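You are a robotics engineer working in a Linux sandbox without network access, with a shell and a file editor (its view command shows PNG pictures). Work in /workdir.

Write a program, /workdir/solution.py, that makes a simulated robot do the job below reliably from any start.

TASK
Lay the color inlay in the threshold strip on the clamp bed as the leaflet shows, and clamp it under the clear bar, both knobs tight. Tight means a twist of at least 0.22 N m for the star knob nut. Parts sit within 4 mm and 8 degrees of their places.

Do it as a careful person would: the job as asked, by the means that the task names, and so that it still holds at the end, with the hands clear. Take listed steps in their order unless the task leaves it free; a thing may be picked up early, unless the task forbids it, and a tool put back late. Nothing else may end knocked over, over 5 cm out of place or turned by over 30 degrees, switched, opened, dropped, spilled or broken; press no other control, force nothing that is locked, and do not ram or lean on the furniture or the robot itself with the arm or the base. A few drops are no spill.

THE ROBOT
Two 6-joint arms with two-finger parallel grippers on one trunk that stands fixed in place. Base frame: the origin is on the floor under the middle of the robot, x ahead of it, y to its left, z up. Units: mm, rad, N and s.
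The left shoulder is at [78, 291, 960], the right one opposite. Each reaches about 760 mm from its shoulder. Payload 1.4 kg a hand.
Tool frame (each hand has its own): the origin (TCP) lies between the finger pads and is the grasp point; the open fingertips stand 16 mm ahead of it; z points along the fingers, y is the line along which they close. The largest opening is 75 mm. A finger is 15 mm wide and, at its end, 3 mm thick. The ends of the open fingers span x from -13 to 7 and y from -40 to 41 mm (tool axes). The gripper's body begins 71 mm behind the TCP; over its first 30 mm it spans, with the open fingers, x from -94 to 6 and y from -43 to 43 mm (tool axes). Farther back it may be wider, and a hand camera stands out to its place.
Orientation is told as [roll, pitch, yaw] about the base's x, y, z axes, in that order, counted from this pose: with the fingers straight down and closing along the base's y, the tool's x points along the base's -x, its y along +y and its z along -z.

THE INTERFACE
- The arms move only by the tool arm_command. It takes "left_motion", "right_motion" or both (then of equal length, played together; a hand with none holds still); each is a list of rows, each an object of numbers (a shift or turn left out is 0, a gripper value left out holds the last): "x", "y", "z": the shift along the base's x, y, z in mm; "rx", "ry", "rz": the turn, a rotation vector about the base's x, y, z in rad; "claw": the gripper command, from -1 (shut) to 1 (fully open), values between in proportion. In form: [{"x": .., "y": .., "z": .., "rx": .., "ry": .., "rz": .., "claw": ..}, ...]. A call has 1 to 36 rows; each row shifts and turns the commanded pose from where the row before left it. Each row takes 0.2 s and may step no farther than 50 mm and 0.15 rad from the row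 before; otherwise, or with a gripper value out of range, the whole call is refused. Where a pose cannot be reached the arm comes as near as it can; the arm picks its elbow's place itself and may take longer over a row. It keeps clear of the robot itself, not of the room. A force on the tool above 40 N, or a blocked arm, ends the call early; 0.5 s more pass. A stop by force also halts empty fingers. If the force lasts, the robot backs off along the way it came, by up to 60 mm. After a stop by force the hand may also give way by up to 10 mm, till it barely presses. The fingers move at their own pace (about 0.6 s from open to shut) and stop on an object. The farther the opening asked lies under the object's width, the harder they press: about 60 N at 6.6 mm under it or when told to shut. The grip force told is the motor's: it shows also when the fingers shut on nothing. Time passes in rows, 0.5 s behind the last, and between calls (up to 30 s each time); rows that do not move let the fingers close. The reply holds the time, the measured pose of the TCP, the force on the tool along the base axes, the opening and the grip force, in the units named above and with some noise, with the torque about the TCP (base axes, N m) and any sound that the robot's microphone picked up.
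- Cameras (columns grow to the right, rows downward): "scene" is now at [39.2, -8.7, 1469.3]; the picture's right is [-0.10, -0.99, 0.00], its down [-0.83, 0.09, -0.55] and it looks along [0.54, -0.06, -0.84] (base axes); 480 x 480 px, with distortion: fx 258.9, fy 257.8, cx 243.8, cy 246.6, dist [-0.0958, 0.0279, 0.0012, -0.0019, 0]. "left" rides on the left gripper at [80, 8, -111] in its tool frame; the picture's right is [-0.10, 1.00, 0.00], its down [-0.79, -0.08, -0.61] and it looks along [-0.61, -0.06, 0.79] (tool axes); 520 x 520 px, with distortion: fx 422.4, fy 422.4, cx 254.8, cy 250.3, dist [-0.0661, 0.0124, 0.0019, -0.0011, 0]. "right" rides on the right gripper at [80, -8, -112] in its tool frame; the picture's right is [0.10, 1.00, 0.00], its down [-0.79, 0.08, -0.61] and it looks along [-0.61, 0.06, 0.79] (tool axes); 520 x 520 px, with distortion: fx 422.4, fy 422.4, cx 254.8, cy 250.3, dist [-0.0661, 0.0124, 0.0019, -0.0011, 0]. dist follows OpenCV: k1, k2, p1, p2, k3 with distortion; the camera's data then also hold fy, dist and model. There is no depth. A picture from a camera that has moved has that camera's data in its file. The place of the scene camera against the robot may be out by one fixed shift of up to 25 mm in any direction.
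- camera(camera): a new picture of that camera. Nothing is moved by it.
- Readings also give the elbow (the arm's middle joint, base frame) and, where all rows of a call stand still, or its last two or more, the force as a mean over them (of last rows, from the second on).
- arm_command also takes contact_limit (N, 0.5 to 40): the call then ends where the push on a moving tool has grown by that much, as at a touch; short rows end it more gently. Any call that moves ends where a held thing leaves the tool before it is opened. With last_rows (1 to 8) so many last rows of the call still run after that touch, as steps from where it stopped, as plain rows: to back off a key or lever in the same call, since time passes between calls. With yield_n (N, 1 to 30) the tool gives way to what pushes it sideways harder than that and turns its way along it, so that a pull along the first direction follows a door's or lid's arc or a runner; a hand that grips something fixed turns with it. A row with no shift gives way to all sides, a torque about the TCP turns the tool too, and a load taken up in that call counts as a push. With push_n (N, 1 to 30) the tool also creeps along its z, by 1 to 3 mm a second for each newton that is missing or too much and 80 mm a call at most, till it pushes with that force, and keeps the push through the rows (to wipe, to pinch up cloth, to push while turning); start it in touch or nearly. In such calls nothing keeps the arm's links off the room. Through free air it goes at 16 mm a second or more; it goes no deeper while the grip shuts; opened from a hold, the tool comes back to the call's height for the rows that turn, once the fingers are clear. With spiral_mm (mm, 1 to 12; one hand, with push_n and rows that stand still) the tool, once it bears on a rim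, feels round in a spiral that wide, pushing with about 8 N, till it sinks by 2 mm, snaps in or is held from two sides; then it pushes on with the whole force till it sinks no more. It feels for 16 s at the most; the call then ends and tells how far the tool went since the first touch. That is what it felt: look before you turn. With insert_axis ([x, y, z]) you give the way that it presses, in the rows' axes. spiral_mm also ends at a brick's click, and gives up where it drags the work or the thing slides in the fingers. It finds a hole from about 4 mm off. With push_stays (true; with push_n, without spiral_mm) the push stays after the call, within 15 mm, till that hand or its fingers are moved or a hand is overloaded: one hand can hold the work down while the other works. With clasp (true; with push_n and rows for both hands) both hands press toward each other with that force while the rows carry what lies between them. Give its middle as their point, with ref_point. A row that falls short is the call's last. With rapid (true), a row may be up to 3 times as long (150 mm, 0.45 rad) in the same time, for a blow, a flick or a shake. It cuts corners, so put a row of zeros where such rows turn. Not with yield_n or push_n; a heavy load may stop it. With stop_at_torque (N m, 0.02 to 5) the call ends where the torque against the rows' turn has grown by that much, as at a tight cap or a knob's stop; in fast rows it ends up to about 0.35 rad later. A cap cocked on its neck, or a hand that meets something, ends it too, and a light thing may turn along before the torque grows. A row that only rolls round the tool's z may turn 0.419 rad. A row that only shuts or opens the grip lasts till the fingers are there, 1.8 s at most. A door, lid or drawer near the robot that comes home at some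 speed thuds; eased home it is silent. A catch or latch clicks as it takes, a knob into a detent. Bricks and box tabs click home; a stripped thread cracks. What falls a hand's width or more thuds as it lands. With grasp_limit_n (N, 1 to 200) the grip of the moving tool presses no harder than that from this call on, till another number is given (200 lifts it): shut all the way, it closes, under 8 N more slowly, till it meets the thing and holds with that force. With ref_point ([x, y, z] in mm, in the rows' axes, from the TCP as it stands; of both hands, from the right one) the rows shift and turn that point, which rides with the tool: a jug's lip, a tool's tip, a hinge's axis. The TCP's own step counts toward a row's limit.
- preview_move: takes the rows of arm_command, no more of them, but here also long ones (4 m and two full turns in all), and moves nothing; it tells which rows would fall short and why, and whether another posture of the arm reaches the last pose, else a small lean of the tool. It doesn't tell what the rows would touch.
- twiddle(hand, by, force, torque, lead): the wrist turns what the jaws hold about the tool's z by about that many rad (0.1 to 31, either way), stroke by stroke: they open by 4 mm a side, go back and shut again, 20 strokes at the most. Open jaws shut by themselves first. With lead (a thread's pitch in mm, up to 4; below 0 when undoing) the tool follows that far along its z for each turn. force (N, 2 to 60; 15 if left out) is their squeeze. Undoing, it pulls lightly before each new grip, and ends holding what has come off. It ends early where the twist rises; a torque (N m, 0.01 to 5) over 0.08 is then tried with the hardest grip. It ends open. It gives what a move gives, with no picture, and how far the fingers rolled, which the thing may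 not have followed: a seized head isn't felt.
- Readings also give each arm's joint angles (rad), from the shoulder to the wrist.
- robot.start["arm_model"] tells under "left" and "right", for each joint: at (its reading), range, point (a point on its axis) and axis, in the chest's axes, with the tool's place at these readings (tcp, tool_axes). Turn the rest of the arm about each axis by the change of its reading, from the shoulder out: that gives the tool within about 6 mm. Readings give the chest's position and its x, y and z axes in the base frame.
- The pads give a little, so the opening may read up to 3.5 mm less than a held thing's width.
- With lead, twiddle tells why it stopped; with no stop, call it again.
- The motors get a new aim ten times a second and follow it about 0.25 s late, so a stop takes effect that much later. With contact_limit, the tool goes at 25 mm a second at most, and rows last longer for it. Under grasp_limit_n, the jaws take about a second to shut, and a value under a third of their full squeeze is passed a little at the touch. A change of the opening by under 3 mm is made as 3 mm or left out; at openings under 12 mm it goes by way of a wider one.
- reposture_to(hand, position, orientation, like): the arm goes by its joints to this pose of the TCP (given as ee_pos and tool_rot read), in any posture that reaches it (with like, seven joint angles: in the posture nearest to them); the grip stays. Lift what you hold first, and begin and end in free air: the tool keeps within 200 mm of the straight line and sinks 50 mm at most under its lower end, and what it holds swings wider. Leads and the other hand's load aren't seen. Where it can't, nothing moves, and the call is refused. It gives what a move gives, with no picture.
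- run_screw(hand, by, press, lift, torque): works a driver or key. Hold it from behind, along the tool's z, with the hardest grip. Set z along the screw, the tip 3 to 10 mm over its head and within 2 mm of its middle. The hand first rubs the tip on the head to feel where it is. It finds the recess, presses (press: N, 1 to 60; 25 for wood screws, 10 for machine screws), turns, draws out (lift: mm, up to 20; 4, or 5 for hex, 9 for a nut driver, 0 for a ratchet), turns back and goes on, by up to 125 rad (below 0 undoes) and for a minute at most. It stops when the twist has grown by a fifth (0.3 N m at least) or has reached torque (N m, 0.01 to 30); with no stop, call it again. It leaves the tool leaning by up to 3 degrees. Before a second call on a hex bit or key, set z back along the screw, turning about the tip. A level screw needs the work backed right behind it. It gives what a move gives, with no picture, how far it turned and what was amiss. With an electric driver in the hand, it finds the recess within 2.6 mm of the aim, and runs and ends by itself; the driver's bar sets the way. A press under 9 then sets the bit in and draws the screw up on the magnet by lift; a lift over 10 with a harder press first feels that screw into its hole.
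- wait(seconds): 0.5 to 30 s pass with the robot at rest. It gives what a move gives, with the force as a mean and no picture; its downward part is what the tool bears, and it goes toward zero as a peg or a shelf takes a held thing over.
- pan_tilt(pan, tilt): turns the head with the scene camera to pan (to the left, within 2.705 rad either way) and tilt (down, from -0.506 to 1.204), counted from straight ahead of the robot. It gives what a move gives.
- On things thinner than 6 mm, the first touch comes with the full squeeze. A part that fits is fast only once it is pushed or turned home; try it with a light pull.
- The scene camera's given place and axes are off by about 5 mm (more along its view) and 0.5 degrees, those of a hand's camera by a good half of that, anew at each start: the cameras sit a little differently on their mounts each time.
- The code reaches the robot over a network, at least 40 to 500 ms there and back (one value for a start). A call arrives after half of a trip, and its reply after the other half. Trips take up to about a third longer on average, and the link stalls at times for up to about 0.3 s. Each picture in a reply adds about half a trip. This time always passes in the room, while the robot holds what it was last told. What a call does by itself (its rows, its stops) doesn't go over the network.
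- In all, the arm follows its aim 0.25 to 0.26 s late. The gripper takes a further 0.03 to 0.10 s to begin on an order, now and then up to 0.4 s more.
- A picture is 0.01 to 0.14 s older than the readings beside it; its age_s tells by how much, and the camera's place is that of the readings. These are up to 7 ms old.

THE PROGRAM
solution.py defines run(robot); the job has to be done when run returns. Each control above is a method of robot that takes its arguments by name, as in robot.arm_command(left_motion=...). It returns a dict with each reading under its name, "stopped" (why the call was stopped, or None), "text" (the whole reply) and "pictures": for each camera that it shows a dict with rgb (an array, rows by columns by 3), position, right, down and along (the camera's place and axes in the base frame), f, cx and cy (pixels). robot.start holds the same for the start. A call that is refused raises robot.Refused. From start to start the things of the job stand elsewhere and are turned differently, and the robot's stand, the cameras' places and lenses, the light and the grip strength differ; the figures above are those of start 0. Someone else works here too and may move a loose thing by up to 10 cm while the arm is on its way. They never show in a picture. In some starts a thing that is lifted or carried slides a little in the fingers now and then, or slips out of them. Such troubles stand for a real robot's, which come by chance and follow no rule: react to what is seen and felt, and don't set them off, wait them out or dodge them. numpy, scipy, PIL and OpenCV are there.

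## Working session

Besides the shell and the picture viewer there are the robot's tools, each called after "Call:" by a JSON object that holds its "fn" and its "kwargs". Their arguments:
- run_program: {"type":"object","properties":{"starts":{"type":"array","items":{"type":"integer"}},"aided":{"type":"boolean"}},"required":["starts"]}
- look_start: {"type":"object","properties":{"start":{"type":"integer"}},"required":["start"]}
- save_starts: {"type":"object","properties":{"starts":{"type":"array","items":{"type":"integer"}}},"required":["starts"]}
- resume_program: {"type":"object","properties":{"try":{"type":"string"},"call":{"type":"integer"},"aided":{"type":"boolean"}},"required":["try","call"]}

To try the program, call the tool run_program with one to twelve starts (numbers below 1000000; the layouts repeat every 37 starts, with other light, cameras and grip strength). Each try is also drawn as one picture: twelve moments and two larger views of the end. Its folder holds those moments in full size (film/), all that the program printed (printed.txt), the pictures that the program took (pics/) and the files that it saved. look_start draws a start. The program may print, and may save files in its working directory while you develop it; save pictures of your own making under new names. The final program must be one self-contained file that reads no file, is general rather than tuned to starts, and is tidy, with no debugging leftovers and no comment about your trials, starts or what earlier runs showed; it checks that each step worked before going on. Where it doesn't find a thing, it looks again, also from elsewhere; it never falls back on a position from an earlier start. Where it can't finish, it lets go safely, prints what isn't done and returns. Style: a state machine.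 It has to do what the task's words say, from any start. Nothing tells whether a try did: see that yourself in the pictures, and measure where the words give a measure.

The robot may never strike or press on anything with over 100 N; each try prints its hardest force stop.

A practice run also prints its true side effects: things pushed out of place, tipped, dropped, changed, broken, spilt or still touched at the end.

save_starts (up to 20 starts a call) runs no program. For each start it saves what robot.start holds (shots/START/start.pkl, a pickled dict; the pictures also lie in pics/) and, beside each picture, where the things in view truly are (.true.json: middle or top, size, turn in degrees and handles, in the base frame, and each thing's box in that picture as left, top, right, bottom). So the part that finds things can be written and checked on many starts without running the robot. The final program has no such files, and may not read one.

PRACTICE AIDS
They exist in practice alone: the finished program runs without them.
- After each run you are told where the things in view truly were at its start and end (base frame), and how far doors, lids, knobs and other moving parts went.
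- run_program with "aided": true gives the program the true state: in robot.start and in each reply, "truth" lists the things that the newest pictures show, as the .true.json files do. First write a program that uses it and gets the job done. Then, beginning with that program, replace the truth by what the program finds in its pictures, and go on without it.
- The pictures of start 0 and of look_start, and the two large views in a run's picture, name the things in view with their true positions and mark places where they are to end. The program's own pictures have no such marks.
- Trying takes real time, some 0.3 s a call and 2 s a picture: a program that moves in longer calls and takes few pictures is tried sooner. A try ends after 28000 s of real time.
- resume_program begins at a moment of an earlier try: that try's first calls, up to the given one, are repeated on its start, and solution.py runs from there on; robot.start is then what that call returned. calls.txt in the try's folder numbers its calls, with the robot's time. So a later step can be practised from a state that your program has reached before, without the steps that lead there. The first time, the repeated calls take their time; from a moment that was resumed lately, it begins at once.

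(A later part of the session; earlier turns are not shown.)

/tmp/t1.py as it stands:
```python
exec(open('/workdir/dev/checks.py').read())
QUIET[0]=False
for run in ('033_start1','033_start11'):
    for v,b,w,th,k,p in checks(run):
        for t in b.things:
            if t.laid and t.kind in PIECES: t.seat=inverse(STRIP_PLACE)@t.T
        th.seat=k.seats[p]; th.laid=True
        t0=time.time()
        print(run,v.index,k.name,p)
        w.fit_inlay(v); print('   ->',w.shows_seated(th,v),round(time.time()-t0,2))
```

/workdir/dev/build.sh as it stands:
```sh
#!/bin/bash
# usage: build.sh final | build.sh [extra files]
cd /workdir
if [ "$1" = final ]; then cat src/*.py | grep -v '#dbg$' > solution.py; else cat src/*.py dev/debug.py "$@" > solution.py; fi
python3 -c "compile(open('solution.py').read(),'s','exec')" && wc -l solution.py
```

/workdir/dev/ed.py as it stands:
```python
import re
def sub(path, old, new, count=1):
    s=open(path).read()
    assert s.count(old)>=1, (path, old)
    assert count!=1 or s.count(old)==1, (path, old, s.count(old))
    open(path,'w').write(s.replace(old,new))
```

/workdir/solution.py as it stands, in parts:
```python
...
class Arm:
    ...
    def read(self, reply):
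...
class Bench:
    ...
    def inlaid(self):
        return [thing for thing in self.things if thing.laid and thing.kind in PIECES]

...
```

Call:
{"fn": "run_program", "kwargs": {"starts": [0,4,6,7,9,10,16,17]}}

```text
start 0: the program crashed; ended at 148 s after 67 calls; force stops 0; side effects: none; picture: runs/035_start0/film.png
truly, at the start (base frame, mm): grooved threshold strip middle [418.0, -133.0, 758.0], turned 84.0 degrees; blue inlay piece middle [563.0, 237.0, 758.0], turned 37.0 degrees; blue inlay piece middle [561.0, -391.0, 758.0], turned -163.0 degrees; brown inlay piece middle [637.0, -390.0, 758.0], turned -166.0 degrees; brown inlay piece middle [374.0, -341.0, 750.0], turned 48.0 degrees; green inlay piece middle [467.0, -441.0, 758.0], turned 116.0 degrees; green inlay piece middle [408.0, 228.0, 758.0], turned -170.0 degrees; pink inlay piece middle [644.0, 197.0, 758.0], turned -41.0 degrees; pink inlay piece middle [418.0, 326.0, 758.0], turned 1.0 degrees; black inlay piece middle [481.0, 302.0, 758.0], turned -128.0 degrees; black inlay piece middle [498.0, -344.0, 758.0], turned -97.0 degrees; clear pressure bar middle [721.0, -102.0, 755.0], turned 106.0 degrees; star knob nut middle [433.0, 172.0, 763.0], turned -160.0 degrees; star knob nut middle [601.0, -285.0, 763.0], turned -172.0 degrees; inlay parts board middle [547.0, -70.0, 746.0], turned -90.0 degrees; inlay clamp bed middle [567.0, -70.0, 782.0], turned -90.0 degrees
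truly, at the end (base frame, mm): grooved threshold strip middle [567.0, -70.0, 778.0], turned 90.0 degrees; blue inlay piece middle [563.0, 237.0, 758.0], turned 37.0 degrees; brown inlay piece middle [374.0, -341.0, 750.0], turned 48.0 degrees; green inlay piece middle [408.0, 228.0, 758.0], turned -170.0 degrees; pink inlay piece middle [644.0, 197.0, 758.0], turned -41.0 degrees; pink inlay piece middle [418.0, 326.0, 758.0], turned 1.0 degrees; black inlay piece middle [481.0, 302.0, 758.0], turned -128.0 degrees; black inlay piece middle [498.0, -344.0, 758.0], turned -97.0 degrees; clear pressure bar middle [721.0, -102.0, 755.0], turned 106.0 degrees; star knob nut middle [433.0, 172.0, 763.0], turned -160.0 degrees; star knob nut middle [601.0, -285.0, 763.0], turned -172.0 degrees; inlay clamp bed middle [567.0, -70.0, 782.0], turned -90.0 degrees; inlay parts board middle [547.0, -70.0, 746.0], turned -90.0 degrees; inlay leaflet middle [924.0, -118.0, 873.0], turned -83.0 degrees; towel middle [733.0, 456.0, 763.0], its own corners [[814.0, 477.0, 761.0], [656.0, 523.0, 745.0], [643.0, 443.0, 745.0], [813.0, 393.0, 779.0]], 23% lying open; towel tub middle [732.0, 458.0, 770.0], turned -90.0 degrees
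Traceback (most recent call last):
  File "solution.py", line 2632, in run
    Job(Counted(robot)).run()
    ~~~~~~~~~~~~~~~~~~~~~~~^^
  File "solution.py", line 2433, in run
    state = getattr(self, state.name.lower())()
  File "solution.py", line 2538, in check
    in_place = self.worker.fit_inlay(self.bench.look(self.arm)).share > 0.7
               ~~~~~~~~~~~~~~~~~~~~~^^^^^^^^^^^^^^^^^^^^^^^^^^^
  File "solution.py", line 2052, in fit_inlay
    bench, parts = self.bench, [self.strip] + bench.inlaid()
                                              ^^^^^
UnboundLocalError: cannot access local variable 'bench' where it is not associated with a value

start 4: the program crashed; ended at 150 s after 69 calls; force stops 0; side effects: none; picture: runs/035_start4/film.png
truly, at the start (base frame, mm): grooved threshold strip middle [258.0, -49.0, 758.0], turned 96.0 degrees; blue inlay piece middle [252.0, 296.0, 758.0], turned 8.0 degrees; blue inlay piece middle [358.0, -499.0, 746.0], turned -15.0 degrees; brown inlay piece middle [425.0, -305.0, 758.0], turned 155.0 degrees; brown inlay piece middle [503.0, -394.0, 758.0], turned 75.0 degrees; green inlay piece middle [263.0, -491.0, 750.0], turned 44.0 degrees; green inlay piece middle [442.0, 234.0, 758.0], turned -112.0 degrees; pink inlay piece middle [466.0, 305.0, 758.0], turned 112.0 degrees; pink inlay piece middle [327.0, 169.0, 758.0], turned -36.0 degrees; black inlay piece middle [386.0, 326.0, 758.0], turned -52.0 degrees; black inlay piece middle [322.0, -363.0, 758.0], turned 138.0 degrees; clear pressure bar middle [578.0, 71.0, 755.0], turned 72.0 degrees; star knob nut middle [412.0, 173.0, 763.0], turned -76.0 degrees; star knob nut middle [413.0, -391.0, 763.0], turned -113.0 degrees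; inlay clamp bed middle [417.0, -70.0, 782.0], turned -90.0 degrees; inlay parts board middle [397.0, -70.0, 746.0], turned -90.0 degrees
truly, at the end (base frame, mm): grooved threshold strip middle [416.0, -69.0, 778.0], turned 90.0 degrees; blue inlay piece middle [252.0, 296.0, 758.0], turned 8.0 degrees; blue inlay piece middle [358.0, -499.0, 746.0], turned -15.0 degrees; brown inlay piece middle [503.0, -394.0, 758.0], turned 76.0 degrees; green inlay piece middle [263.0, -491.0, 750.0], turned 44.0 degrees; green inlay piece middle [442.0, 234.0, 758.0], turned -112.0 degrees; pink inlay piece middle [466.0, 305.0, 758.0], turned 112.0 degrees; pink inlay piece middle [327.0, 169.0, 758.0], turned -36.0 degrees; black inlay piece middle [386.0, 326.0, 758.0], turned -52.0 degrees; black inlay piece middle [322.0, -363.0, 758.0], turned 138.0 degrees; clear pressure bar middle [578.0, 71.0, 755.0], turned 72.0 degrees; star knob nut middle [412.0, 173.0, 763.0], turned -76.0 degrees; inlay clamp bed middle [417.0, -70.0, 782.0], turned -90.0 degrees; inlay parts board middle [397.0, -70.0, 746.0], turned -90.0 degrees; inlay leaflet middle [784.0, -108.0, 873.0], turned -96.0 degrees; towel middle [583.0, 455.0, 763.0], its own corners [[664.0, 477.0, 761.0], [506.0, 523.0, 745.0], [493.0, 442.0, 745.0], [663.0, 393.0, 779.0]], 23% lying open
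Traceback (most recent call last):
  File "solution.py", line 2632, in run
    Job(Counted(robot)).run()
    ~~~~~~~~~~~~~~~~~~~~~~~^^
  File "solution.py", line 2433, in run
    state = getattr(self, state.name.lower())()
  File "solution.py", line 2538, in check
    in_place = self.worker.fit_inlay(self.bench.look(self.arm)).share > 0.7
               ~~~~~~~~~~~~~~~~~~~~~^^^^^^^^^^^^^^^^^^^^^^^^^^^
  File "solution.py", line 2052, in fit_inlay
    bench, parts = self.bench, [self.strip] + bench.inlaid()
                                              ^^^^^
UnboundLocalError: cannot access local variable 'bench' where it is not associated with a value

start 6: the program crashed; ended at 173 s after 74 calls; force stops 0; side effects: none; picture: runs/035_start6/film.png
truly, at the start (base frame, mm): grooved threshold strip middle [452.0, 30.0, 758.0], turned -90.0 degrees; blue inlay piece middle [430.0, 375.0, 758.0], turned -132.0 degrees; blue inlay piece middle [401.0, -427.0, 746.0], turned 162.0 degrees; brown inlay piece middle [401.0, -356.0, 758.0], turned -15.0 degrees; brown inlay piece middle [460.0, -197.0, 758.0], turned 125.0 degrees; green inlay piece middle [654.0, -247.0, 758.0], turned 117.0 degrees; green inlay piece middle [572.0, 364.0, 758.0], turned -101.0 degrees; pink inlay piece middle [389.0, 313.0, 758.0], turned -48.0 degrees; pink inlay piece middle [631.0, 401.0, 758.0], turned 31.0 degrees; black inlay piece middle [505.0, 448.0, 755.0], turned 33.0 degrees; black inlay piece middle [471.0, -271.0, 758.0], turned -119.0 degrees; clear pressure bar middle [685.0, -4.0, 758.0], turned -95.0 degrees; star knob nut middle [646.0, 335.0, 763.0], turned -101.0 degrees; star knob nut middle [474.0, -420.0, 751.0], turned -8.0 degrees
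truly, at the end (base frame, mm): grooved threshold strip middle [568.0, 30.0, 778.0], turned -90.0 degrees; blue inlay piece middle [401.0, -427.0, 746.0], turned 162.0 degrees; brown inlay piece middle [401.0, -356.0, 758.0], turned -15.0 degrees; brown inlay piece middle [460.0, -197.0, 758.0], turned 125.0 degrees; pink inlay piece middle [389.0, 313.0, 757.0], turned -48.0 degrees; black inlay piece middle [471.0, -271.0, 758.0], turned -119.0 degrees; clear pressure bar middle [685.0, -4.0, 758.0], turned -95.0 degrees; star knob nut middle [646.0, 335.0, 763.0], turned -101.0 degrees; star knob nut middle [474.0, -420.0, 751.0], turned -8.0 degrees; inlay clamp bed middle [567.0, 30.0, 782.0], turned -90.0 degrees; inlay parts board middle [547.0, 30.0, 746.0], turned -90.0 degrees; inlay leaflet middle [928.0, -47.0, 873.0], turned -89.0 degrees
Traceback (most recent call last):
  File "solution.py", line 2632, in run
    Job(Counted(robot)).run()
    ~~~~~~~~~~~~~~~~~~~~~~~^^
  File "solution.py", line 2433, in run
    state = getattr(self, state.name.lower())()
  File "solution.py", line 2538, in check
    in_place = self.worker.fit_inlay(self.bench.look(self.arm)).share > 0.7
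               ~~~~~~~~~~~~~~~~~~~~~^^^^^^^^^^^^^^^^^^^^^^^^^^^
  File "solution.py", line 2052, in fit_inlay
    bench, parts = self.bench, [self.strip] + bench.inlaid()
                                              ^^^^^
UnboundLocalError: cannot access local variable 'bench' where it is not associated with a value

start 7: the program crashed; ended at 148 s after 69 calls; force stops 0; side effects: none; picture: runs/035_start7/film.png
truly, at the start (base frame, mm): grooved threshold strip middle [402.0, -93.0, 758.0], turned -90.0 degrees; blue inlay piece middle [562.0, 280.0, 758.0], turned -82.0 degrees; blue inlay piece middle [580.0, -313.0, 758.0], turned -89.0 degrees; brown inlay piece middle [375.0, -295.0, 752.0], turned -105.0 degrees; brown inlay piece middle [545.0, -248.0, 758.0], turned 173.0 degrees; green inlay piece middle [403.0, -352.0, 758.0], turned 98.0 degrees; green inlay piece middle [472.0, 206.0, 758.0], turned 55.0 degrees; pink inlay piece middle [419.0, 371.0, 758.0], turned -177.0 degrees; pink inlay piece middle [472.0, 269.0, 758.0], turned 112.0 degrees; black inlay piece middle [567.0, 390.0, 753.0], turned -4.0 degrees; black inlay piece middle [649.0, -291.0, 758.0], turned -127.0 degrees; clear pressure bar middle [729.0, -85.0, 754.0], turned -77.0 degrees; star knob nut middle [617.0, 303.0, 763.0], turned -93.0 degrees; star knob nut middle [579.0, -389.0, 763.0], turned 59.0 degrees; inlay parts board middle [547.0, -20.0, 746.0], turned -90.0 degrees; inlay clamp bed middle [567.0, -20.0, 782.0], turned -90.0 degrees
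truly, at the end (base frame, mm): grooved threshold strip middle [568.0, -20.0, 778.0], turned -90.0 degrees; blue inlay piece middle [562.0, 280.0, 758.0], turned -82.0 degrees; brown inlay piece middle [375.0, -295.0, 752.0], turned -105.0 degrees; brown inlay piece middle [545.0, -248.0, 758.0], turned 173.0 degrees; green inlay piece middle [472.0, 206.0, 758.0], turned 55.0 degrees; pink inlay piece middle [419.0, 371.0, 758.0], turned -177.0 degrees; pink inlay piece middle [472.0, 269.0, 758.0], turned 112.0 degrees; black inlay piece middle [567.0, 390.0, 753.0], turned -4.0 degrees; black inlay piece middle [649.0, -291.0, 758.0], turned -127.0 degrees; clear pressure bar middle [729.0, -85.0, 754.0], turned -77.0 degrees; star knob nut middle [617.0, 303.0, 763.0], turned -93.0 degrees; inlay clamp bed middle [567.0, -20.0, 782.0], turned -90.0 degrees; inlay parts board middle [547.0, -20.0, 746.0], turned -90.0 degrees; inlay leaflet middle [946.0, 57.0, 873.0], turned -86.0 degrees; towel middle [733.0, 505.0, 763.0], its own corners [[814.0, 527.0, 761.0], [656.0, 573.0, 745.0], [643.0, 492.0, 745.0], [813.0, 443.0, 779.0]], 23% lying open; towel tub middle [732.0, 508.0, 770.0], turned -90.0 degrees
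Traceback (most recent call last):
  File "solution.py", line 2632, in run
    Job(Counted(robot)).run()
    ~~~~~~~~~~~~~~~~~~~~~~~^^
  File "solution.py", line 2433, in run
    state = getattr(self, state.name.lower())()
  File "solution.py", line 2538, in check
    in_place = self.worker.fit_inlay(self.bench.look(self.arm)).share > 0.7
               ~~~~~~~~~~~~~~~~~~~~~^^^^^^^^^^^^^^^^^^^^^^^^^^^
  File "solution.py", line 2052, in fit_inlay
    bench, parts = self.bench, [self.strip] + bench.inlaid()
                                              ^^^^^
UnboundLocalError: cannot access local variable 'bench' where it is not associated with a value

start 9: the program crashed; ended at 164 s after 79 calls; force stops 0; side effects: none; picture: runs/035_start9/film.png
truly, at the start (base frame, mm): grooved threshold strip middle [432.0, -58.0, 758.0], turned -80.0 degrees; blue inlay piece middle [574.0, 330.0, 758.0], turned -115.0 degrees; blue inlay piece middle [543.0, -324.0, 758.0], turned 3.0 degrees; brown inlay piece middle [612.0, -340.0, 758.0], turned 84.0 degrees; brown inlay piece middle [372.0, -395.0, 751.0], turned 107.0 degrees; green inlay piece middle [473.0, -398.0, 758.0], turned 121.0 degrees; green inlay piece middle [431.0, 317.0, 758.0], turned 180.0 degrees; pink inlay piece middle [445.0, 392.0, 754.0], turned 29.0 degrees; pink inlay piece middle [660.0, 315.0, 758.0], turned -128.0 degrees; black inlay piece middle [619.0, 243.0, 758.0], turned -127.0 degrees; black inlay piece middle [437.0, -312.0, 758.0], turned -86.0 degrees; clear pressure bar middle [703.0, -180.0, 758.0], turned -104.0 degrees; star knob nut middle [438.0, 243.0, 763.0], turned -67.0 degrees; star knob nut middle [448.0, -249.0, 763.0], turned 6.0 degrees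; inlay parts board middle [547.0, -20.0, 746.0], turned -90.0 degrees; inlay clamp bed middle [567.0, -20.0, 782.0], turned -90.0 degrees
truly, at the end (base frame, mm): grooved threshold strip middle [567.0, -20.0, 778.0], turned -90.0 degrees; blue inlay piece middle [574.0, 330.0, 758.0], turned -115.0 degrees; green inlay piece middle [431.0, 317.0, 758.0], turned 179.0 degrees; pink inlay piece middle [445.0, 392.0, 754.0], turned 29.0 degrees; pink inlay piece middle [660.0, 315.0, 758.0], turned -128.0 degrees; black inlay piece middle [619.0, 243.0, 758.0], turned -127.0 degrees; black inlay piece middle [437.0, -312.0, 758.0], turned -86.0 degrees; clear pressure bar middle [704.0, -180.0, 758.0], turned -104.0 degrees; star knob nut middle [438.0, 243.0, 763.0], turned -67.0 degrees; star knob nut middle [448.0, -249.0, 763.0], turned 6.0 degrees; inlay clamp bed middle [567.0, -20.0, 782.0], turned -90.0 degrees; inlay parts board middle [547.0, -20.0, 746.0], turned -90.0 degrees; inlay leaflet middle [940.0, -21.0, 873.0], turned -100.0 degrees; towel middle [733.0, 505.0, 763.0], its own corners [[814.0, 527.0, 761.0], [656.0, 573.0, 745.0], [643.0, 492.0, 745.0], [813.0, 443.0, 779.0]], 23% lying open; towel tub middle [732.0, 508.0, 770.0], turned -90.0 degrees
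Traceback (most recent call last):
  File "solution.py", line 2632, in run
    Job(Counted(robot)).run()
    ~~~~~~~~~~~~~~~~~~~~~~~^^
  File "solution.py", line 2433, in run
    state = getattr(self, state.name.lower())()
  File "solution.py", line 2538, in check
    in_place = self.worker.fit_inlay(self.bench.look(self.arm)).share > 0.7
               ~~~~~~~~~~~~~~~~~~~~~^^^^^^^^^^^^^^^^^^^^^^^^^^^
  File "solution.py", line 2052, in fit_inlay
    bench, parts = self.bench, [self.strip] + bench.inlaid()
                                              ^^^^^
UnboundLocalError: cannot access local variable 'bench' where it is not associated with a value

start 10: the program crashed; ended at 156 s after 72 calls; force stops 0; side effects: none; picture: runs/035_start10/film.png
truly, at the start (base frame, mm): grooved threshold strip middle [452.0, -20.0, 758.0], turned -90.0 degrees; blue inlay piece middle [381.0, -411.0, 752.0], turned 38.0 degrees; brown inlay piece middle [416.0, -292.0, 758.0], turned 12.0 degrees; brown inlay piece middle [563.0, -347.0, 758.0], turned -117.0 degrees; green inlay piece middle [425.0, -220.0, 758.0], turned 163.0 degrees; green inlay piece middle [604.0, 277.0, 758.0], turned -134.0 degrees; pink inlay piece middle [491.0, 348.0, 758.0], turned -49.0 degrees; pink inlay piece middle [429.0, 324.0, 758.0], turned -101.0 degrees; black inlay piece middle [426.0, 210.0, 758.0], turned -118.0 degrees; black inlay piece middle [521.0, -445.0, 746.0], turned -170.0 degrees; clear pressure bar middle [726.0, -6.0, 755.0], turned 105.0 degrees; star knob nut middle [601.0, 205.0, 763.0], turned -102.0 degrees; star knob nut middle [568.0, -265.0, 763.0], turned 110.0 degrees; inlay parts board middle [547.0, -20.0, 746.0], turned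 -90.0 degrees; inlay clamp bed middle [567.0, -20.0, 782.0], turned -90.0 degrees
truly, at the end (base frame, mm): grooved threshold strip middle [567.0, -20.0, 778.0], turned -90.0 degrees; blue inlay piece middle [573.0, 377.0, 758.0], turned 104.0 degrees; brown inlay piece middle [416.0, -292.0, 758.0], turned 12.0 degrees; green inlay piece middle [425.0, -220.0, 758.0], turned 163.0 degrees; green inlay piece middle [604.0, 277.0, 758.0], turned -134.0 degrees; pink inlay piece middle [491.0, 348.0, 758.0], turned -49.0 degrees; pink inlay piece middle [429.0, 324.0, 758.0], turned -101.0 degrees; black inlay piece middle [426.0, 210.0, 758.0], turned -118.0 degrees; clear pressure bar middle [726.0, -6.0, 755.0], turned 105.0 degrees; star knob nut middle [601.0, 205.0, 763.0], turned -102.0 degrees; star knob nut middle [568.0, -265.0, 763.0], turned 110.0 degrees; inlay clamp bed middle [567.0, -20.0, 782.0], turned -90.0 degrees; inlay parts board middle [547.0, -20.0, 746.0], turned -90.0 degrees; inlay leaflet middle [935.0, 59.0, 873.0], turned -93.0 degrees; towel tub middle [732.0, 508.0, 770.0], turned -90.0 degrees
Traceback (most recent call last):
  File "solution.py", line 2632, in run
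    Job(Counted(robot)).run()
    ~~~~~~~~~~~~~~~~~~~~~~~^^
  File "solution.py", line 2433, in run
    state = getattr(self, state.name.lower())()
  File "solution.py", line 2538, in check
    in_place = self.worker.fit_inlay(self.bench.look(self.arm)).share > 0.7
               ~~~~~~~~~~~~~~~~~~~~~^^^^^^^^^^^^^^^^^^^^^^^^^^^
  File "solution.py", line 2052, in fit_inlay
    bench, parts = self.bench, [self.strip] + bench.inlaid()
                                              ^^^^^
UnboundLocalError: cannot access local variable 'bench' where it is not associated with a value

start 16: the program crashed; ended at 164 s after 66 calls; force stops 0; side effects: none; picture: runs/035_start16/film.png
truly, at the start (base frame, mm): grooved threshold strip middle [430.0, -68.0, 758.0], turned 110.0 degrees; blue inlay piece middle [650.0, 255.0, 758.0], turned 48.0 degrees; blue inlay piece middle [441.0, -413.0, 758.0], turned -71.0 degrees; brown inlay piece middle [649.0, -359.0, 758.0], turned -116.0 degrees; brown inlay piece middle [473.0, -527.0, 746.0], turned 9.0 degrees; green inlay piece middle [575.0, -384.0, 758.0], turned -66.0 degrees; green inlay piece middle [649.0, 183.0, 758.0], turned 103.0 degrees; pink inlay piece middle [580.0, 343.0, 746.0], turned -71.0 degrees; pink inlay piece middle [499.0, 213.0, 758.0], turned -53.0 degrees; black inlay piece middle [551.0, 282.0, 758.0], turned 101.0 degrees; black inlay piece middle [499.0, -361.0, 758.0], turned 59.0 degrees; clear pressure bar middle [667.0, -70.0, 758.0], turned -90.0 degrees; star knob nut middle [402.0, 287.0, 763.0], turned 53.0 degrees; star knob nut middle [536.0, -452.0, 763.0], turned 135.0 degrees
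truly, at the end (base frame, mm): grooved threshold strip middle [567.0, -69.0, 778.0], turned -90.0 degrees; brown inlay piece middle [473.0, -527.0, 746.0], turned 9.0 degrees; pink inlay piece middle [580.0, 343.0, 746.0], turned -71.0 degrees; pink inlay piece middle [499.0, 213.0, 758.0], turned -53.0 degrees; black inlay piece middle [551.0, 282.0, 758.0], turned 101.0 degrees; clear pressure bar middle [667.0, -70.0, 758.0], turned -90.0 degrees; star knob nut middle [402.0, 287.0, 763.0], turned 53.0 degrees; inlay clamp bed middle [567.0, -70.0, 782.0], turned -90.0 degrees; inlay parts board middle [547.0, -70.0, 746.0], turned -90.0 degrees; inlay leaflet middle [886.0, 7.0, 873.0], turned -73.0 degrees; towel middle [733.0, 456.0, 763.0], its own corners [[814.0, 477.0, 761.0], [656.0, 523.0, 745.0], [643.0, 443.0, 745.0], [813.0, 393.0, 779.0]], 23% lying open; towel tub middle [732.0, 458.0, 770.0], turned -90.0 degrees
Traceback (most recent call last):
  File "solution.py", line 2632, in run
    Job(Counted(robot)).run()
    ~~~~~~~~~~~~~~~~~~~~~~~^^
  File "solution.py", line 2433, in run
    state = getattr(self, state.name.lower())()
  File "solution.py", line 2538, in check
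    in_place = self.worker.fit_inlay(self.bench.look(self.arm)).share > 0.7
               ~~~~~~~~~~~~~~~~~~~~~^^^^^^^^^^^^^^^^^^^^^^^^^^^
  File "solution.py", line 2052, in fit_inlay
    bench, parts = self.bench, [self.strip] + bench.inlaid()
                                              ^^^^^
UnboundLocalError: cannot access local variable 'bench' where it is not associated with a value

start 17: the program crashed; ended at 189 s after 80 calls; force stops 0; side effects: none; picture: runs/035_start17/film.png
truly, at the start (base frame, mm): grooved threshold strip middle [402.0, 30.0, 758.0], turned -90.0 degrees; blue inlay piece middle [639.0, -224.0, 758.0], turned -55.0 degrees; brown inlay piece middle [578.0, -256.0, 758.0], turned 167.0 degrees; brown inlay piece middle [320.0, -301.0, 750.0], turned 133.0 degrees; green inlay piece middle [517.0, -213.0, 758.0], turned 121.0 degrees; green inlay piece middle [486.0, 287.0, 758.0], turned 31.0 degrees; pink inlay piece middle [347.0, 292.0, 758.0], turned -130.0 degrees; pink inlay piece middle [404.0, 260.0, 758.0], turned -75.0 degrees; black inlay piece middle [359.0, 388.0, 758.0], turned -132.0 degrees; black inlay piece middle [396.0, -220.0, 758.0], turned 75.0 degrees; clear pressure bar middle [617.0, 30.0, 758.0], turned -90.0 degrees; star knob nut middle [473.0, 373.0, 763.0], turned -41.0 degrees; star knob nut middle [486.0, -433.0, 751.0], turned -52.0 degrees; inlay clamp bed middle [517.0, 30.0, 782.0], turned -90.0 degrees; inlay parts board middle [497.0, 30.0, 746.0], turned -90.0 degrees
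truly, at the end (base frame, mm): grooved threshold strip middle [517.0, 30.0, 778.0], turned 90.0 degrees; brown inlay piece middle [578.0, -256.0, 758.0], turned 167.0 degrees; brown inlay piece middle [320.0, -301.0, 750.0], turned 133.0 degrees; green inlay piece middle [517.0, -213.0, 758.0], turned 121.0 degrees; green inlay piece middle [486.0, 287.0, 758.0], turned 31.0 degrees; pink inlay piece middle [347.0, 292.0, 758.0], turned -130.0 degrees; pink inlay piece middle [404.0, 260.0, 758.0], turned -75.0 degrees; black inlay piece middle [396.0, -220.0, 758.0], turned 75.0 degrees; clear pressure bar middle [617.0, 30.0, 758.0], turned -90.0 degrees; star knob nut middle [486.0, -433.0, 751.0], turned -52.0 degrees; inlay clamp bed middle [517.0, 30.0, 782.0], turned -90.0 degrees; inlay parts board middle [497.0, 30.0, 746.0], turned -90.0 degrees; inlay leaflet middle [876.0, 49.0, 873.0], turned -100.0 degrees
Traceback (most recent call last):
  File "solution.py", line 2632, in run
    Job(Counted(robot)).run()
    ~~~~~~~~~~~~~~~~~~~~~~~^^
  File "solution.py", line 2433, in run
    state = getattr(self, state.name.lower())()
  File "solution.py", line 2538, in check
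    in_place = self.worker.fit_inlay(self.bench.look(self.arm)).share > 0.7
               ~~~~~~~~~~~~~~~~~~~~~^^^^^^^^^^^^^^^^^^^^^^^^^^^
  File "solution.py", line 2052, in fit_inlay
    bench, parts = self.bench, [self.strip] + bench.inlaid()
                                              ^^^^^
UnboundLocalError: cannot access local variable 'bench' where it is not associated with a value
```

```bash
cd /workdir && cat > /tmp/e.py <<'EOF'
exec(open('dev/ed.py').read())
sub('src/80_work.py','bench, parts = self.bench, [self.strip] + bench.inlaid()','bench, parts = self.bench, [self.strip] + self.bench.inlaid()')
EOF
python3 /tmp/e.py
cat > dev/lint.py <<'EOF'
# undefined globals, names read before assignment (straight-line), unknown attributes, unused names
import ast,sys,symtable,builtins,re,dis,types
src=open(sys.argv[1] if len(sys.argv)>1 else '/workdir/solution.py').read(); tree=ast.parse(src)
top=symtable.symtable(src,'s','exec'); G={s.get_name() for s in top.get_symbols() if s.is_assigned() or s.is_imported() or s.is_namespace()}|set(dir(builtins))
def walk(t):
    for s in t.get_symbols():
        if s.is_global() and s.is_referenced() and s.get_name() not in G: print('undefined',s.get_name(),'in',t.get_name())
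    for c in t.get_children(): walk(c)
walk(top)
def codes(c):
    yield c
    for k in c.co_consts:
        if isinstance(k,types.CodeType): yield from codes(k)
for c in codes(compile(src,'s','exec')):
    stored=set(c.co_varnames[:c.co_argcount+c.co_kwonlyargcount+bool(c.co_flags&4)+bool(c.co_flags&8)])|set(c.co_freevars)
    for i in dis.get_instructions(c):
        names=i.argval if isinstance(i.argval,tuple) else (i.argval,)
        if i.opname.startswith('STORE_FAST') or i.opname=='STORE_DEREF': stored.add(names[0]); stored.update(names if 'LOAD' not in i.opname else ())
        elif i.opname in('LOAD_FAST_CHECK','LOAD_DEREF') and names[0] not in stored: print('read before set',names[0],'in',c.co_name,i.positions.lineno)
loads={n.id for n in ast.walk(tree) if isinstance(n,ast.Name) and isinstance(n.ctx,ast.Load)}; attrs={n.attr for n in ast.walk(tree) if isinstance(n,ast.Attribute)}
defined={n.name for n in ast.walk(tree) if isinstance(n,(ast.FunctionDef,ast.ClassDef))}|{n.attr for n in ast.walk(tree) if isinstance(n,ast.Attribute) and isinstance(n.ctx,ast.Store)}|{n.id for n in ast.walk(tree) if isinstance(n,ast.Name) and isinstance(n.ctx,ast.Store)}
for n in ast.walk(tree):
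    if isinstance(n,ast.Attribute) and isinstance(n.ctx,ast.Load):
        b=n.value; b=b.id if isinstance(b,ast.Name) else b.attr if isinstance(b,ast.Attribute) else ''
        if b in('self','bench','arm','worker','planner','thing','kind','view','model','lag','Screw','screw') and n.attr not in defined: print('unknown attribute',b,n.attr,n.lineno)
if len(sys.argv)>2:
    for g in sorted(G-set(dir(builtins))-loads-{'run'}): print('unused',g)
    for n in ast.walk(tree):
        if isinstance(n,ast.FunctionDef) and n.name not in loads|attrs and not n.name.startswith('__'): print('unused def',n.name)
        if isinstance(n,ast.FunctionDef):
            st={x.id for x in ast.walk(n) if isinstance(x,ast.Name) and isinstance(x.ctx,ast.Store)}|{a.arg for a in n.args.args}; ld={x.id for x in ast.walk(n) if isinstance(x,ast.Name) and isinstance(x.ctx,ast.Load)}
            for x in st-ld-{'_','self'}: print('unused local',x,'in',n.name)
EOF
echo 'python3 dev/lint.py' >> dev/build.sh; cp /tmp/t1.py dev/t_checks.py
python3 dev/lint.py runs/035_start0/solution.py; echo ---; dev/build.sh; python3 dev/t_checks.py | grep -c True
```

```text
read before set bench in fit_inlay 2052
unknown attribute model __dict__ 2648
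unknown attribute lag __dict__ 2648
unknown attribute model __dict__ 2639
unknown attribute lag __dict__ 2639
---
2662 solution.py
unknown attribute model __dict__ 2648
unknown attribute lag __dict__ 2648
unknown attribute model __dict__ 2639
unknown attribute lag __dict__ 2639
21
```

Call:
{"fn": "run_program", "kwargs": {"starts": [0,4,6,7,9,10,16,17]}}

```text
start 0: the program crashed; ended at 1236 s after 539 calls; force stops 0; side effects: none; picture: runs/036_start0/film.png
truly, at the start (base frame, mm): grooved threshold strip middle [418.0, -133.0, 758.0], turned 84.0 degrees; blue inlay piece middle [563.0, 237.0, 758.0], turned 37.0 degrees; blue inlay piece middle [561.0, -391.0, 758.0], turned -163.0 degrees; brown inlay piece middle [637.0, -390.0, 758.0], turned -166.0 degrees; brown inlay piece middle [374.0, -341.0, 750.0], turned 48.0 degrees; green inlay piece middle [467.0, -441.0, 758.0], turned 116.0 degrees; green inlay piece middle [408.0, 228.0, 758.0], turned -170.0 degrees; pink inlay piece middle [644.0, 197.0, 758.0], turned -41.0 degrees; pink inlay piece middle [418.0, 326.0, 758.0], turned 1.0 degrees; black inlay piece middle [481.0, 302.0, 758.0], turned -128.0 degrees; black inlay piece middle [498.0, -344.0, 758.0], turned -97.0 degrees; clear pressure bar middle [721.0, -102.0, 755.0], turned 106.0 degrees; star knob nut middle [433.0, 172.0, 763.0], turned -160.0 degrees; star knob nut middle [601.0, -285.0, 763.0], turned -172.0 degrees; inlay parts board middle [547.0, -70.0, 746.0], turned -90.0 degrees; inlay clamp bed middle [567.0, -70.0, 782.0], turned -90.0 degrees
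truly, at the end (base frame, mm): grooved threshold strip middle [567.0, -70.0, 778.0], turned 90.0 degrees; blue inlay piece middle [567.0, -57.0, 787.0], turned 90.0 degrees; blue inlay piece middle [567.0, -84.0, 787.0], turned -92.0 degrees; brown inlay piece middle [566.0, -108.0, 787.0], turned -90.0 degrees; brown inlay piece middle [566.0, -33.0, 787.0], turned 90.0 degrees; green inlay piece middle [567.0, -132.0, 787.0], turned -90.0 degrees; green inlay piece middle [566.0, -9.0, 787.0], turned 90.0 degrees; pink inlay piece middle [567.0, 14.0, 787.0], turned -90.0 degrees; pink inlay piece middle [567.0, -155.0, 787.0], turned 90.0 degrees; black inlay piece middle [567.0, 35.0, 787.0], turned 90.0 degrees; black inlay piece middle [566.0, -176.0, 787.0], turned -90.0 degrees; clear pressure bar middle [699.0, -103.0, 758.0], turned 96.0 degrees; star knob nut middle [432.0, 172.0, 763.0], turned -156.0 degrees; star knob nut middle [601.0, -285.0, 763.0], turned -172.0 degrees; inlay clamp bed middle [567.0, -70.0, 782.0], turned -90.0 degrees; inlay parts board middle [547.0, -70.0, 746.0], turned -90.0 degrees
Traceback (most recent call last):
  File "solution.py", line 2632, in run
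    Job(Counted(robot)).run()
    ~~~~~~~~~~~~~~~~~~~~~~~^^
  File "solution.py", line 2433, in run
    state = getattr(self, state.name.lower())()
  File "solution.py", line 2501, in fetch
    tow = Tow(self.bench, self.thing, min(grip_cost, clasp.cost) > 16)
  File "solution.py", line 2174, in __init__
    self.hooks = (-120, -90) * needed + (-45, 0, 40, 80, 120)
                 ~~~~~~~~~~~~^~~~~~~~
TypeError: can't multiply sequence by non-int of type 'numpy.bool'

start 4: the program crashed; ended at 828 s after 398 calls; force stops 0; side effects: none; picture: runs/036_start4/film.png
truly, at the start (base frame, mm): grooved threshold strip middle [258.0, -49.0, 758.0], turned 96.0 degrees; blue inlay piece middle [252.0, 296.0, 758.0], turned 8.0 degrees; blue inlay piece middle [358.0, -499.0, 746.0], turned -15.0 degrees; brown inlay piece middle [425.0, -305.0, 758.0], turned 155.0 degrees; brown inlay piece middle [503.0, -394.0, 758.0], turned 75.0 degrees; green inlay piece middle [263.0, -491.0, 750.0], turned 44.0 degrees; green inlay piece middle [442.0, 234.0, 758.0], turned -112.0 degrees; pink inlay piece middle [466.0, 305.0, 758.0], turned 112.0 degrees; pink inlay piece middle [327.0, 169.0, 758.0], turned -36.0 degrees; black inlay piece middle [386.0, 326.0, 758.0], turned -52.0 degrees; black inlay piece middle [322.0, -363.0, 758.0], turned 138.0 degrees; clear pressure bar middle [578.0, 71.0, 755.0], turned 72.0 degrees; star knob nut middle [412.0, 173.0, 763.0], turned -76.0 degrees; star knob nut middle [413.0, -391.0, 763.0], turned -113.0 degrees; inlay clamp bed middle [417.0, -70.0, 782.0], turned -90.0 degrees; inlay parts board middle [397.0, -70.0, 746.0], turned -90.0 degrees
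truly, at the end (base frame, mm): grooved threshold strip middle [416.0, -70.0, 778.0], turned 90.0 degrees; blue inlay piece middle [416.0, -56.0, 787.0], turned -91.0 degrees; blue inlay piece middle [417.0, -81.0, 787.0], turned 88.0 degrees; brown inlay piece middle [417.0, -32.0, 787.0], turned 90.0 degrees; brown inlay piece middle [416.0, -108.0, 787.0], turned -90.0 degrees; green inlay piece middle [417.0, -131.0, 787.0], turned -90.0 degrees; green inlay piece middle [416.0, -9.0, 787.0], turned 90.0 degrees; pink inlay piece middle [416.0, -155.0, 787.0], turned 90.0 degrees; pink inlay piece middle [416.0, 15.0, 787.0], turned -90.0 degrees; black inlay piece middle [417.0, 35.0, 787.0], turned 90.0 degrees; black inlay piece middle [416.0, -175.0, 787.0], turned -90.0 degrees; clear pressure bar middle [578.0, 71.0, 755.0], turned 72.0 degrees; star knob nut middle [412.0, 173.0, 763.0], turned -76.0 degrees; inlay clamp bed middle [417.0, -70.0, 782.0], turned -90.0 degrees; inlay parts board middle [397.0, -70.0, 746.0], turned -90.0 degrees; inlay leaflet middle [784.0, -108.0, 873.0], turned -96.0 degrees
Traceback (most recent call last):
  File "solution.py", line 2632, in run
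    Job(Counted(robot)).run()
    ~~~~~~~~~~~~~~~~~~~~~~~^^
  File "solution.py", line 2433, in run
    state = getattr(self, state.name.lower())()
  File "solution.py", line 2501, in fetch
    tow = Tow(self.bench, self.thing, min(grip_cost, clasp.cost) > 16)
  File "solution.py", line 2174, in __init__
    self.hooks = (-120, -90) * needed + (-45, 0, 40, 80, 120)
                 ~~~~~~~~~~~~^~~~~~~~
TypeError: can't multiply sequence by non-int of type 'numpy.bool'

start 6: the program ran to its end; ended at 1583 s after 616 calls; force stops 0; side effects: none; picture: runs/036_start6/film.png
truly, at the start (base frame, mm): grooved threshold strip middle [452.0, 30.0, 758.0], turned -90.0 degrees; blue inlay piece middle [430.0, 375.0, 758.0], turned -132.0 degrees; blue inlay piece middle [401.0, -427.0, 746.0], turned 162.0 degrees; brown inlay piece middle [401.0, -356.0, 758.0], turned -15.0 degrees; brown inlay piece middle [460.0, -197.0, 758.0], turned 125.0 degrees; green inlay piece middle [654.0, -247.0, 758.0], turned 117.0 degrees; green inlay piece middle [572.0, 364.0, 758.0], turned -101.0 degrees; pink inlay piece middle [389.0, 313.0, 758.0], turned -48.0 degrees; pink inlay piece middle [631.0, 401.0, 758.0], turned 31.0 degrees; black inlay piece middle [505.0, 448.0, 755.0], turned 33.0 degrees; black inlay piece middle [471.0, -271.0, 758.0], turned -119.0 degrees; clear pressure bar middle [685.0, -4.0, 758.0], turned -95.0 degrees; star knob nut middle [646.0, 335.0, 763.0], turned -101.0 degrees; star knob nut middle [474.0, -420.0, 751.0], turned -8.0 degrees
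truly, at the end (base frame, mm): grooved threshold strip middle [567.0, 31.0, 778.0], turned -90.0 degrees; blue inlay piece middle [430.0, 375.0, 758.0], turned -132.0 degrees; blue inlay piece middle [401.0, -427.0, 746.0], turned 162.0 degrees; brown inlay piece middle [567.0, -2.0, 787.0], turned -91.0 degrees; brown inlay piece middle [567.0, 68.0, 787.0], turned 89.0 degrees; green inlay piece middle [566.0, -29.0, 787.0], turned -91.0 degrees; green inlay piece middle [567.0, 92.0, 787.0], turned 90.0 degrees; pink inlay piece middle [567.0, 116.0, 787.0], turned 90.0 degrees; pink inlay piece middle [567.0, -53.0, 787.0], turned -90.0 degrees; black inlay piece middle [568.0, 136.0, 787.0], turned 90.0 degrees; black inlay piece middle [444.0, -226.0, 758.0], turned -102.0 degrees; clear pressure bar middle [685.0, -4.0, 758.0], turned -95.0 degrees; star knob nut middle [646.0, 335.0, 763.0], turned -101.0 degrees; star knob nut middle [474.0, -420.0, 751.0], turned -8.0 degrees
Not done: laying a brown piece, laying a blue piece, laying a blue piece, laying a bar, laying a knob, laying a knob, tightening the knobs (the brown piece is not where it was).

start 7: the program crashed; ended at 1214 s after 551 calls; force stops 0; side effects: none; picture: runs/036_start7/film.png
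truly, at the start (base frame, mm): grooved threshold strip middle [402.0, -93.0, 758.0], turned -90.0 degrees; blue inlay piece middle [562.0, 280.0, 758.0], turned -82.0 degrees; blue inlay piece middle [580.0, -313.0, 758.0], turned -89.0 degrees; brown inlay piece middle [375.0, -295.0, 752.0], turned -105.0 degrees; brown inlay piece middle [545.0, -248.0, 758.0], turned 173.0 degrees; green inlay piece middle [403.0, -352.0, 758.0], turned 98.0 degrees; green inlay piece middle [472.0, 206.0, 758.0], turned 55.0 degrees; pink inlay piece middle [419.0, 371.0, 758.0], turned -177.0 degrees; pink inlay piece middle [472.0, 269.0, 758.0], turned 112.0 degrees; black inlay piece middle [567.0, 390.0, 753.0], turned -4.0 degrees; black inlay piece middle [649.0, -291.0, 758.0], turned -127.0 degrees; clear pressure bar middle [729.0, -85.0, 754.0], turned -77.0 degrees; star knob nut middle [617.0, 303.0, 763.0], turned -93.0 degrees; star knob nut middle [579.0, -389.0, 763.0], turned 59.0 degrees; inlay parts board middle [547.0, -20.0, 746.0], turned -90.0 degrees; inlay clamp bed middle [567.0, -20.0, 782.0], turned -90.0 degrees
truly, at the end (base frame, mm): grooved threshold strip middle [567.0, -20.0, 778.0], turned -90.0 degrees; blue inlay piece middle [567.0, -7.0, 787.0], turned -90.0 degrees; blue inlay piece middle [567.0, -33.0, 787.0], turned 89.0 degrees; brown inlay piece middle [567.0, -57.0, 787.0], turned -91.0 degrees; brown inlay piece middle [566.0, 18.0, 787.0], turned 88.0 degrees; green inlay piece middle [567.0, -81.0, 787.0], turned -90.0 degrees; green inlay piece middle [566.0, 42.0, 787.0], turned 90.0 degrees; pink inlay piece middle [567.0, -105.0, 787.0], turned -90.0 degrees; pink inlay piece middle [567.0, 65.0, 787.0], turned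 -90.0 degrees; black inlay piece middle [567.0, 86.0, 787.0], turned 90.0 degrees; black inlay piece middle [566.0, -125.0, 787.0], turned -90.0 degrees; clear pressure bar middle [719.0, -91.0, 746.0], turned -90.0 degrees; star knob nut middle [617.0, 303.0, 763.0], turned -93.0 degrees; inlay clamp bed middle [567.0, -20.0, 782.0], turned -90.0 degrees; inlay parts board middle [547.0, -20.0, 746.0], turned -90.0 degrees; inlay leaflet middle [946.0, 57.0, 873.0], turned -86.0 degrees
Traceback (most recent call last):
  File "solution.py", line 2632, in run
    Job(Counted(robot)).run()
    ~~~~~~~~~~~~~~~~~~~~~~~^^
  File "solution.py", line 2433, in run
    state = getattr(self, state.name.lower())()
  File "solution.py", line 2501, in fetch
    tow = Tow(self.bench, self.thing, min(grip_cost, clasp.cost) > 16)
  File "solution.py", line 2174, in __init__
    self.hooks = (-120, -90) * needed + (-45, 0, 40, 80, 120)
                 ~~~~~~~~~~~~^~~~~~~~
TypeError: can't multiply sequence by non-int of type 'numpy.bool'

start 9: the program ran to its end; ended at 1053 s after 457 calls; force stops 0; side effects: none; picture: runs/036_start9/film.png
truly, at the start (base frame, mm): grooved threshold strip middle [432.0, -58.0, 758.0], turned -80.0 degrees; blue inlay piece middle [574.0, 330.0, 758.0], turned -115.0 degrees; blue inlay piece middle [543.0, -324.0, 758.0], turned 3.0 degrees; brown inlay piece middle [612.0, -340.0, 758.0], turned 84.0 degrees; brown inlay piece middle [372.0, -395.0, 751.0], turned 107.0 degrees; green inlay piece middle [473.0, -398.0, 758.0], turned 121.0 degrees; green inlay piece middle [431.0, 317.0, 758.0], turned 180.0 degrees; pink inlay piece middle [445.0, 392.0, 754.0], turned 29.0 degrees; pink inlay piece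 middle [660.0, 315.0, 758.0], turned -128.0 degrees; black inlay piece middle [619.0, 243.0, 758.0], turned -127.0 degrees; black inlay piece middle [437.0, -312.0, 758.0], turned -86.0 degrees; clear pressure bar middle [703.0, -180.0, 758.0], turned -104.0 degrees; star knob nut middle [438.0, 243.0, 763.0], turned -67.0 degrees; star knob nut middle [448.0, -249.0, 763.0], turned 6.0 degrees; inlay parts board middle [547.0, -20.0, 746.0], turned -90.0 degrees; inlay clamp bed middle [567.0, -20.0, 782.0], turned -90.0 degrees
truly, at the end (base frame, mm): grooved threshold strip middle [566.0, -20.0, 778.0], turned -90.0 degrees; blue inlay piece middle [574.0, 330.0, 758.0], turned -115.0 degrees; blue inlay piece middle [543.0, -324.0, 758.0], turned 3.0 degrees; brown inlay piece middle [612.0, -340.0, 758.0], turned 83.0 degrees; brown inlay piece middle [372.0, -395.0, 751.0], turned 107.0 degrees; green inlay piece middle [473.0, -398.0, 758.0], turned 121.0 degrees; green inlay piece middle [431.0, 317.0, 758.0], turned 179.0 degrees; pink inlay piece middle [566.0, -110.0, 787.0], turned -91.0 degrees; pink inlay piece middle [566.0, 64.0, 787.0], turned 89.0 degrees; black inlay piece middle [567.0, 86.0, 787.0], turned 90.0 degrees; black inlay piece middle [566.0, -132.0, 790.0], turned -91.0 degrees; clear pressure bar middle [704.0, -180.0, 758.0], turned -104.0 degrees; star knob nut middle [438.0, 243.0, 763.0], turned -67.0 degrees; star knob nut middle [448.0, -249.0, 763.0], turned 6.0 degrees
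Not done: laying a pink piece, laying a green piece, laying a green piece, laying a brown piece, laying a brown piece, laying a blue piece, laying a blue piece, laying a bar, laying a knob, laying a knob, tightening the knobs (the pink piece is not where it was).

start 10: the program crashed; ended at 1236 s after 605 calls; force stops 0; side effects: none; picture: runs/036_start10/film.png
truly, at the start (base frame, mm): grooved threshold strip middle [452.0, -20.0, 758.0], turned -90.0 degrees; blue inlay piece middle [381.0, -411.0, 752.0], turned 38.0 degrees; brown inlay piece middle [416.0, -292.0, 758.0], turned 12.0 degrees; brown inlay piece middle [563.0, -347.0, 758.0], turned -117.0 degrees; green inlay piece middle [425.0, -220.0, 758.0], turned 163.0 degrees; green inlay piece middle [604.0, 277.0, 758.0], turned -134.0 degrees; pink inlay piece middle [491.0, 348.0, 758.0], turned -49.0 degrees; pink inlay piece middle [429.0, 324.0, 758.0], turned -101.0 degrees; black inlay piece middle [426.0, 210.0, 758.0], turned -118.0 degrees; black inlay piece middle [521.0, -445.0, 746.0], turned -170.0 degrees; clear pressure bar middle [726.0, -6.0, 755.0], turned 105.0 degrees; star knob nut middle [601.0, 205.0, 763.0], turned -102.0 degrees; star knob nut middle [568.0, -265.0, 763.0], turned 110.0 degrees; inlay parts board middle [547.0, -20.0, 746.0], turned -90.0 degrees; inlay clamp bed middle [567.0, -20.0, 782.0], turned -90.0 degrees
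truly, at the end (base frame, mm): grooved threshold strip middle [566.0, -19.0, 778.0], turned -90.0 degrees; blue inlay piece middle [566.0, -6.0, 787.0], turned 90.0 degrees; blue inlay piece middle [566.0, -30.0, 787.0], turned -90.0 degrees; brown inlay piece middle [566.0, 18.0, 787.0], turned 90.0 degrees; brown inlay piece middle [567.0, -56.0, 787.0], turned -91.0 degrees; green inlay piece middle [566.0, -80.0, 787.0], turned -90.0 degrees; green inlay piece middle [566.0, 42.0, 787.0], turned 90.0 degrees; pink inlay piece middle [567.0, -104.0, 787.0], turned -90.0 degrees; pink inlay piece middle [566.0, 66.0, 787.0], turned 90.0 degrees; black inlay piece middle [566.0, 86.0, 787.0], turned 90.0 degrees; black inlay piece middle [566.0, -125.0, 787.0], turned -90.0 degrees; clear pressure bar middle [729.0, -3.0, 755.0], turned 112.0 degrees; star knob nut middle [601.0, 205.0, 763.0], turned -102.0 degrees; star knob nut middle [568.0, -265.0, 763.0], turned 110.0 degrees; inlay clamp bed middle [567.0, -20.0, 782.0], turned -90.0 degrees; inlay parts board middle [547.0, -20.0, 746.0], turned -90.0 degrees
Traceback (most recent call last):
  File "solution.py", line 2632, in run
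    Job(Counted(robot)).run()
    ~~~~~~~~~~~~~~~~~~~~~~~^^
  File "solution.py", line 2433, in run
    state = getattr(self, state.name.lower())()
  File "solution.py", line 2501, in fetch
    tow = Tow(self.bench, self.thing, min(grip_cost, clasp.cost) > 16)
  File "solution.py", line 2174, in __init__
    self.hooks = (-120, -90) * needed + (-45, 0, 40, 80, 120)
                 ~~~~~~~~~~~~^~~~~~~~
TypeError: can't multiply sequence by non-int of type 'numpy.bool'

start 16: the program ran to its end; ended at 1572 s after 695 calls; force stops 0; side effects: none; picture: runs/036_start16/film.png
truly, at the start (base frame, mm): grooved threshold strip middle [430.0, -68.0, 758.0], turned 110.0 degrees; blue inlay piece middle [650.0, 255.0, 758.0], turned 48.0 degrees; blue inlay piece middle [441.0, -413.0, 758.0], turned -71.0 degrees; brown inlay piece middle [649.0, -359.0, 758.0], turned -116.0 degrees; brown inlay piece middle [473.0, -527.0, 746.0], turned 9.0 degrees; green inlay piece middle [575.0, -384.0, 758.0], turned -66.0 degrees; green inlay piece middle [649.0, 183.0, 758.0], turned 103.0 degrees; pink inlay piece middle [580.0, 343.0, 746.0], turned -71.0 degrees; pink inlay piece middle [499.0, 213.0, 758.0], turned -53.0 degrees; black inlay piece middle [551.0, 282.0, 758.0], turned 101.0 degrees; black inlay piece middle [499.0, -361.0, 758.0], turned 59.0 degrees; clear pressure bar middle [667.0, -70.0, 758.0], turned -90.0 degrees; star knob nut middle [402.0, 287.0, 763.0], turned 53.0 degrees; star knob nut middle [536.0, -452.0, 763.0], turned 135.0 degrees
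truly, at the end (base frame, mm): grooved threshold strip middle [567.0, -69.0, 778.0], turned -90.0 degrees; blue inlay piece middle [567.0, -58.0, 787.0], turned 89.0 degrees; blue inlay piece middle [567.0, -82.0, 787.0], turned -91.0 degrees; brown inlay piece middle [567.0, -32.0, 787.0], turned 90.0 degrees; brown inlay piece middle [567.0, -106.0, 787.0], turned -91.0 degrees; green inlay piece middle [567.0, -130.0, 787.0], turned -89.0 degrees; green inlay piece middle [567.0, -8.0, 787.0], turned 90.0 degrees; pink inlay piece middle [567.0, -154.0, 787.0], turned -90.0 degrees; pink inlay piece middle [567.0, 15.0, 787.0], turned 90.0 degrees; black inlay piece middle [568.0, 36.0, 787.0], turned 90.0 degrees; black inlay piece middle [567.0, -175.0, 787.0], turned -90.0 degrees; clear pressure bar middle [567.0, -70.0, 799.0], turned -90.0 degrees; star knob nut middle [567.0, 82.0, 823.0], turned 31.0 degrees; star knob nut middle [567.0, -222.0, 823.0], turned 136.0 degrees
Not done: tightening the knobs (no hand reaches round the knob).

start 17: the program ran to its end; ended at 3154 s after 1521 calls; force stops 0; side effects: none; picture: runs/036_start17/film.png
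truly, at the start (base frame, mm): grooved threshold strip middle [402.0, 30.0, 758.0], turned -90.0 degrees; blue inlay piece middle [639.0, -224.0, 758.0], turned -55.0 degrees; brown inlay piece middle [578.0, -256.0, 758.0], turned 167.0 degrees; brown inlay piece middle [320.0, -301.0, 750.0], turned 133.0 degrees; green inlay piece middle [517.0, -213.0, 758.0], turned 121.0 degrees; green inlay piece middle [486.0, 287.0, 758.0], turned 31.0 degrees; pink inlay piece middle [347.0, 292.0, 758.0], turned -130.0 degrees; pink inlay piece middle [404.0, 260.0, 758.0], turned -75.0 degrees; black inlay piece middle [359.0, 388.0, 758.0], turned -132.0 degrees; black inlay piece middle [396.0, -220.0, 758.0], turned 75.0 degrees; clear pressure bar middle [617.0, 30.0, 758.0], turned -90.0 degrees; star knob nut middle [473.0, 373.0, 763.0], turned -41.0 degrees; star knob nut middle [486.0, -433.0, 751.0], turned -52.0 degrees; inlay clamp bed middle [517.0, 30.0, 782.0], turned -90.0 degrees; inlay parts board middle [497.0, 30.0, 746.0], turned -90.0 degrees
truly, at the end (base frame, mm): grooved threshold strip middle [516.0, 31.0, 778.0], turned 90.0 degrees; blue inlay piece middle [516.0, 17.0, 787.0], turned 91.0 degrees; blue inlay piece middle [517.0, 43.0, 787.0], turned 90.0 degrees; brown inlay piece middle [516.0, 68.0, 787.0], turned 89.0 degrees; brown inlay piece middle [516.0, -6.0, 787.0], turned -90.0 degrees; green inlay piece middle [517.0, -30.0, 787.0], turned -90.0 degrees; green inlay piece middle [516.0, 92.0, 787.0], turned 90.0 degrees; pink inlay piece middle [516.0, 116.0, 787.0], turned -90.0 degrees; pink inlay piece middle [517.0, -54.0, 787.0], turned -90.0 degrees; black inlay piece middle [517.0, 136.0, 787.0], turned 90.0 degrees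; black inlay piece middle [516.0, -75.0, 787.0], turned -90.0 degrees; clear pressure bar middle [517.0, 29.0, 799.0], turned 90.0 degrees; star knob nut middle [517.0, 182.0, 817.0], turned -129.0 degrees; star knob nut middle [516.0, -122.0, 817.0], turned -58.0 degrees; folded crew t-shirt middle [521.0, -759.0, 769.0], turned -89.0 degrees
The inlay is laid and clamped.
```

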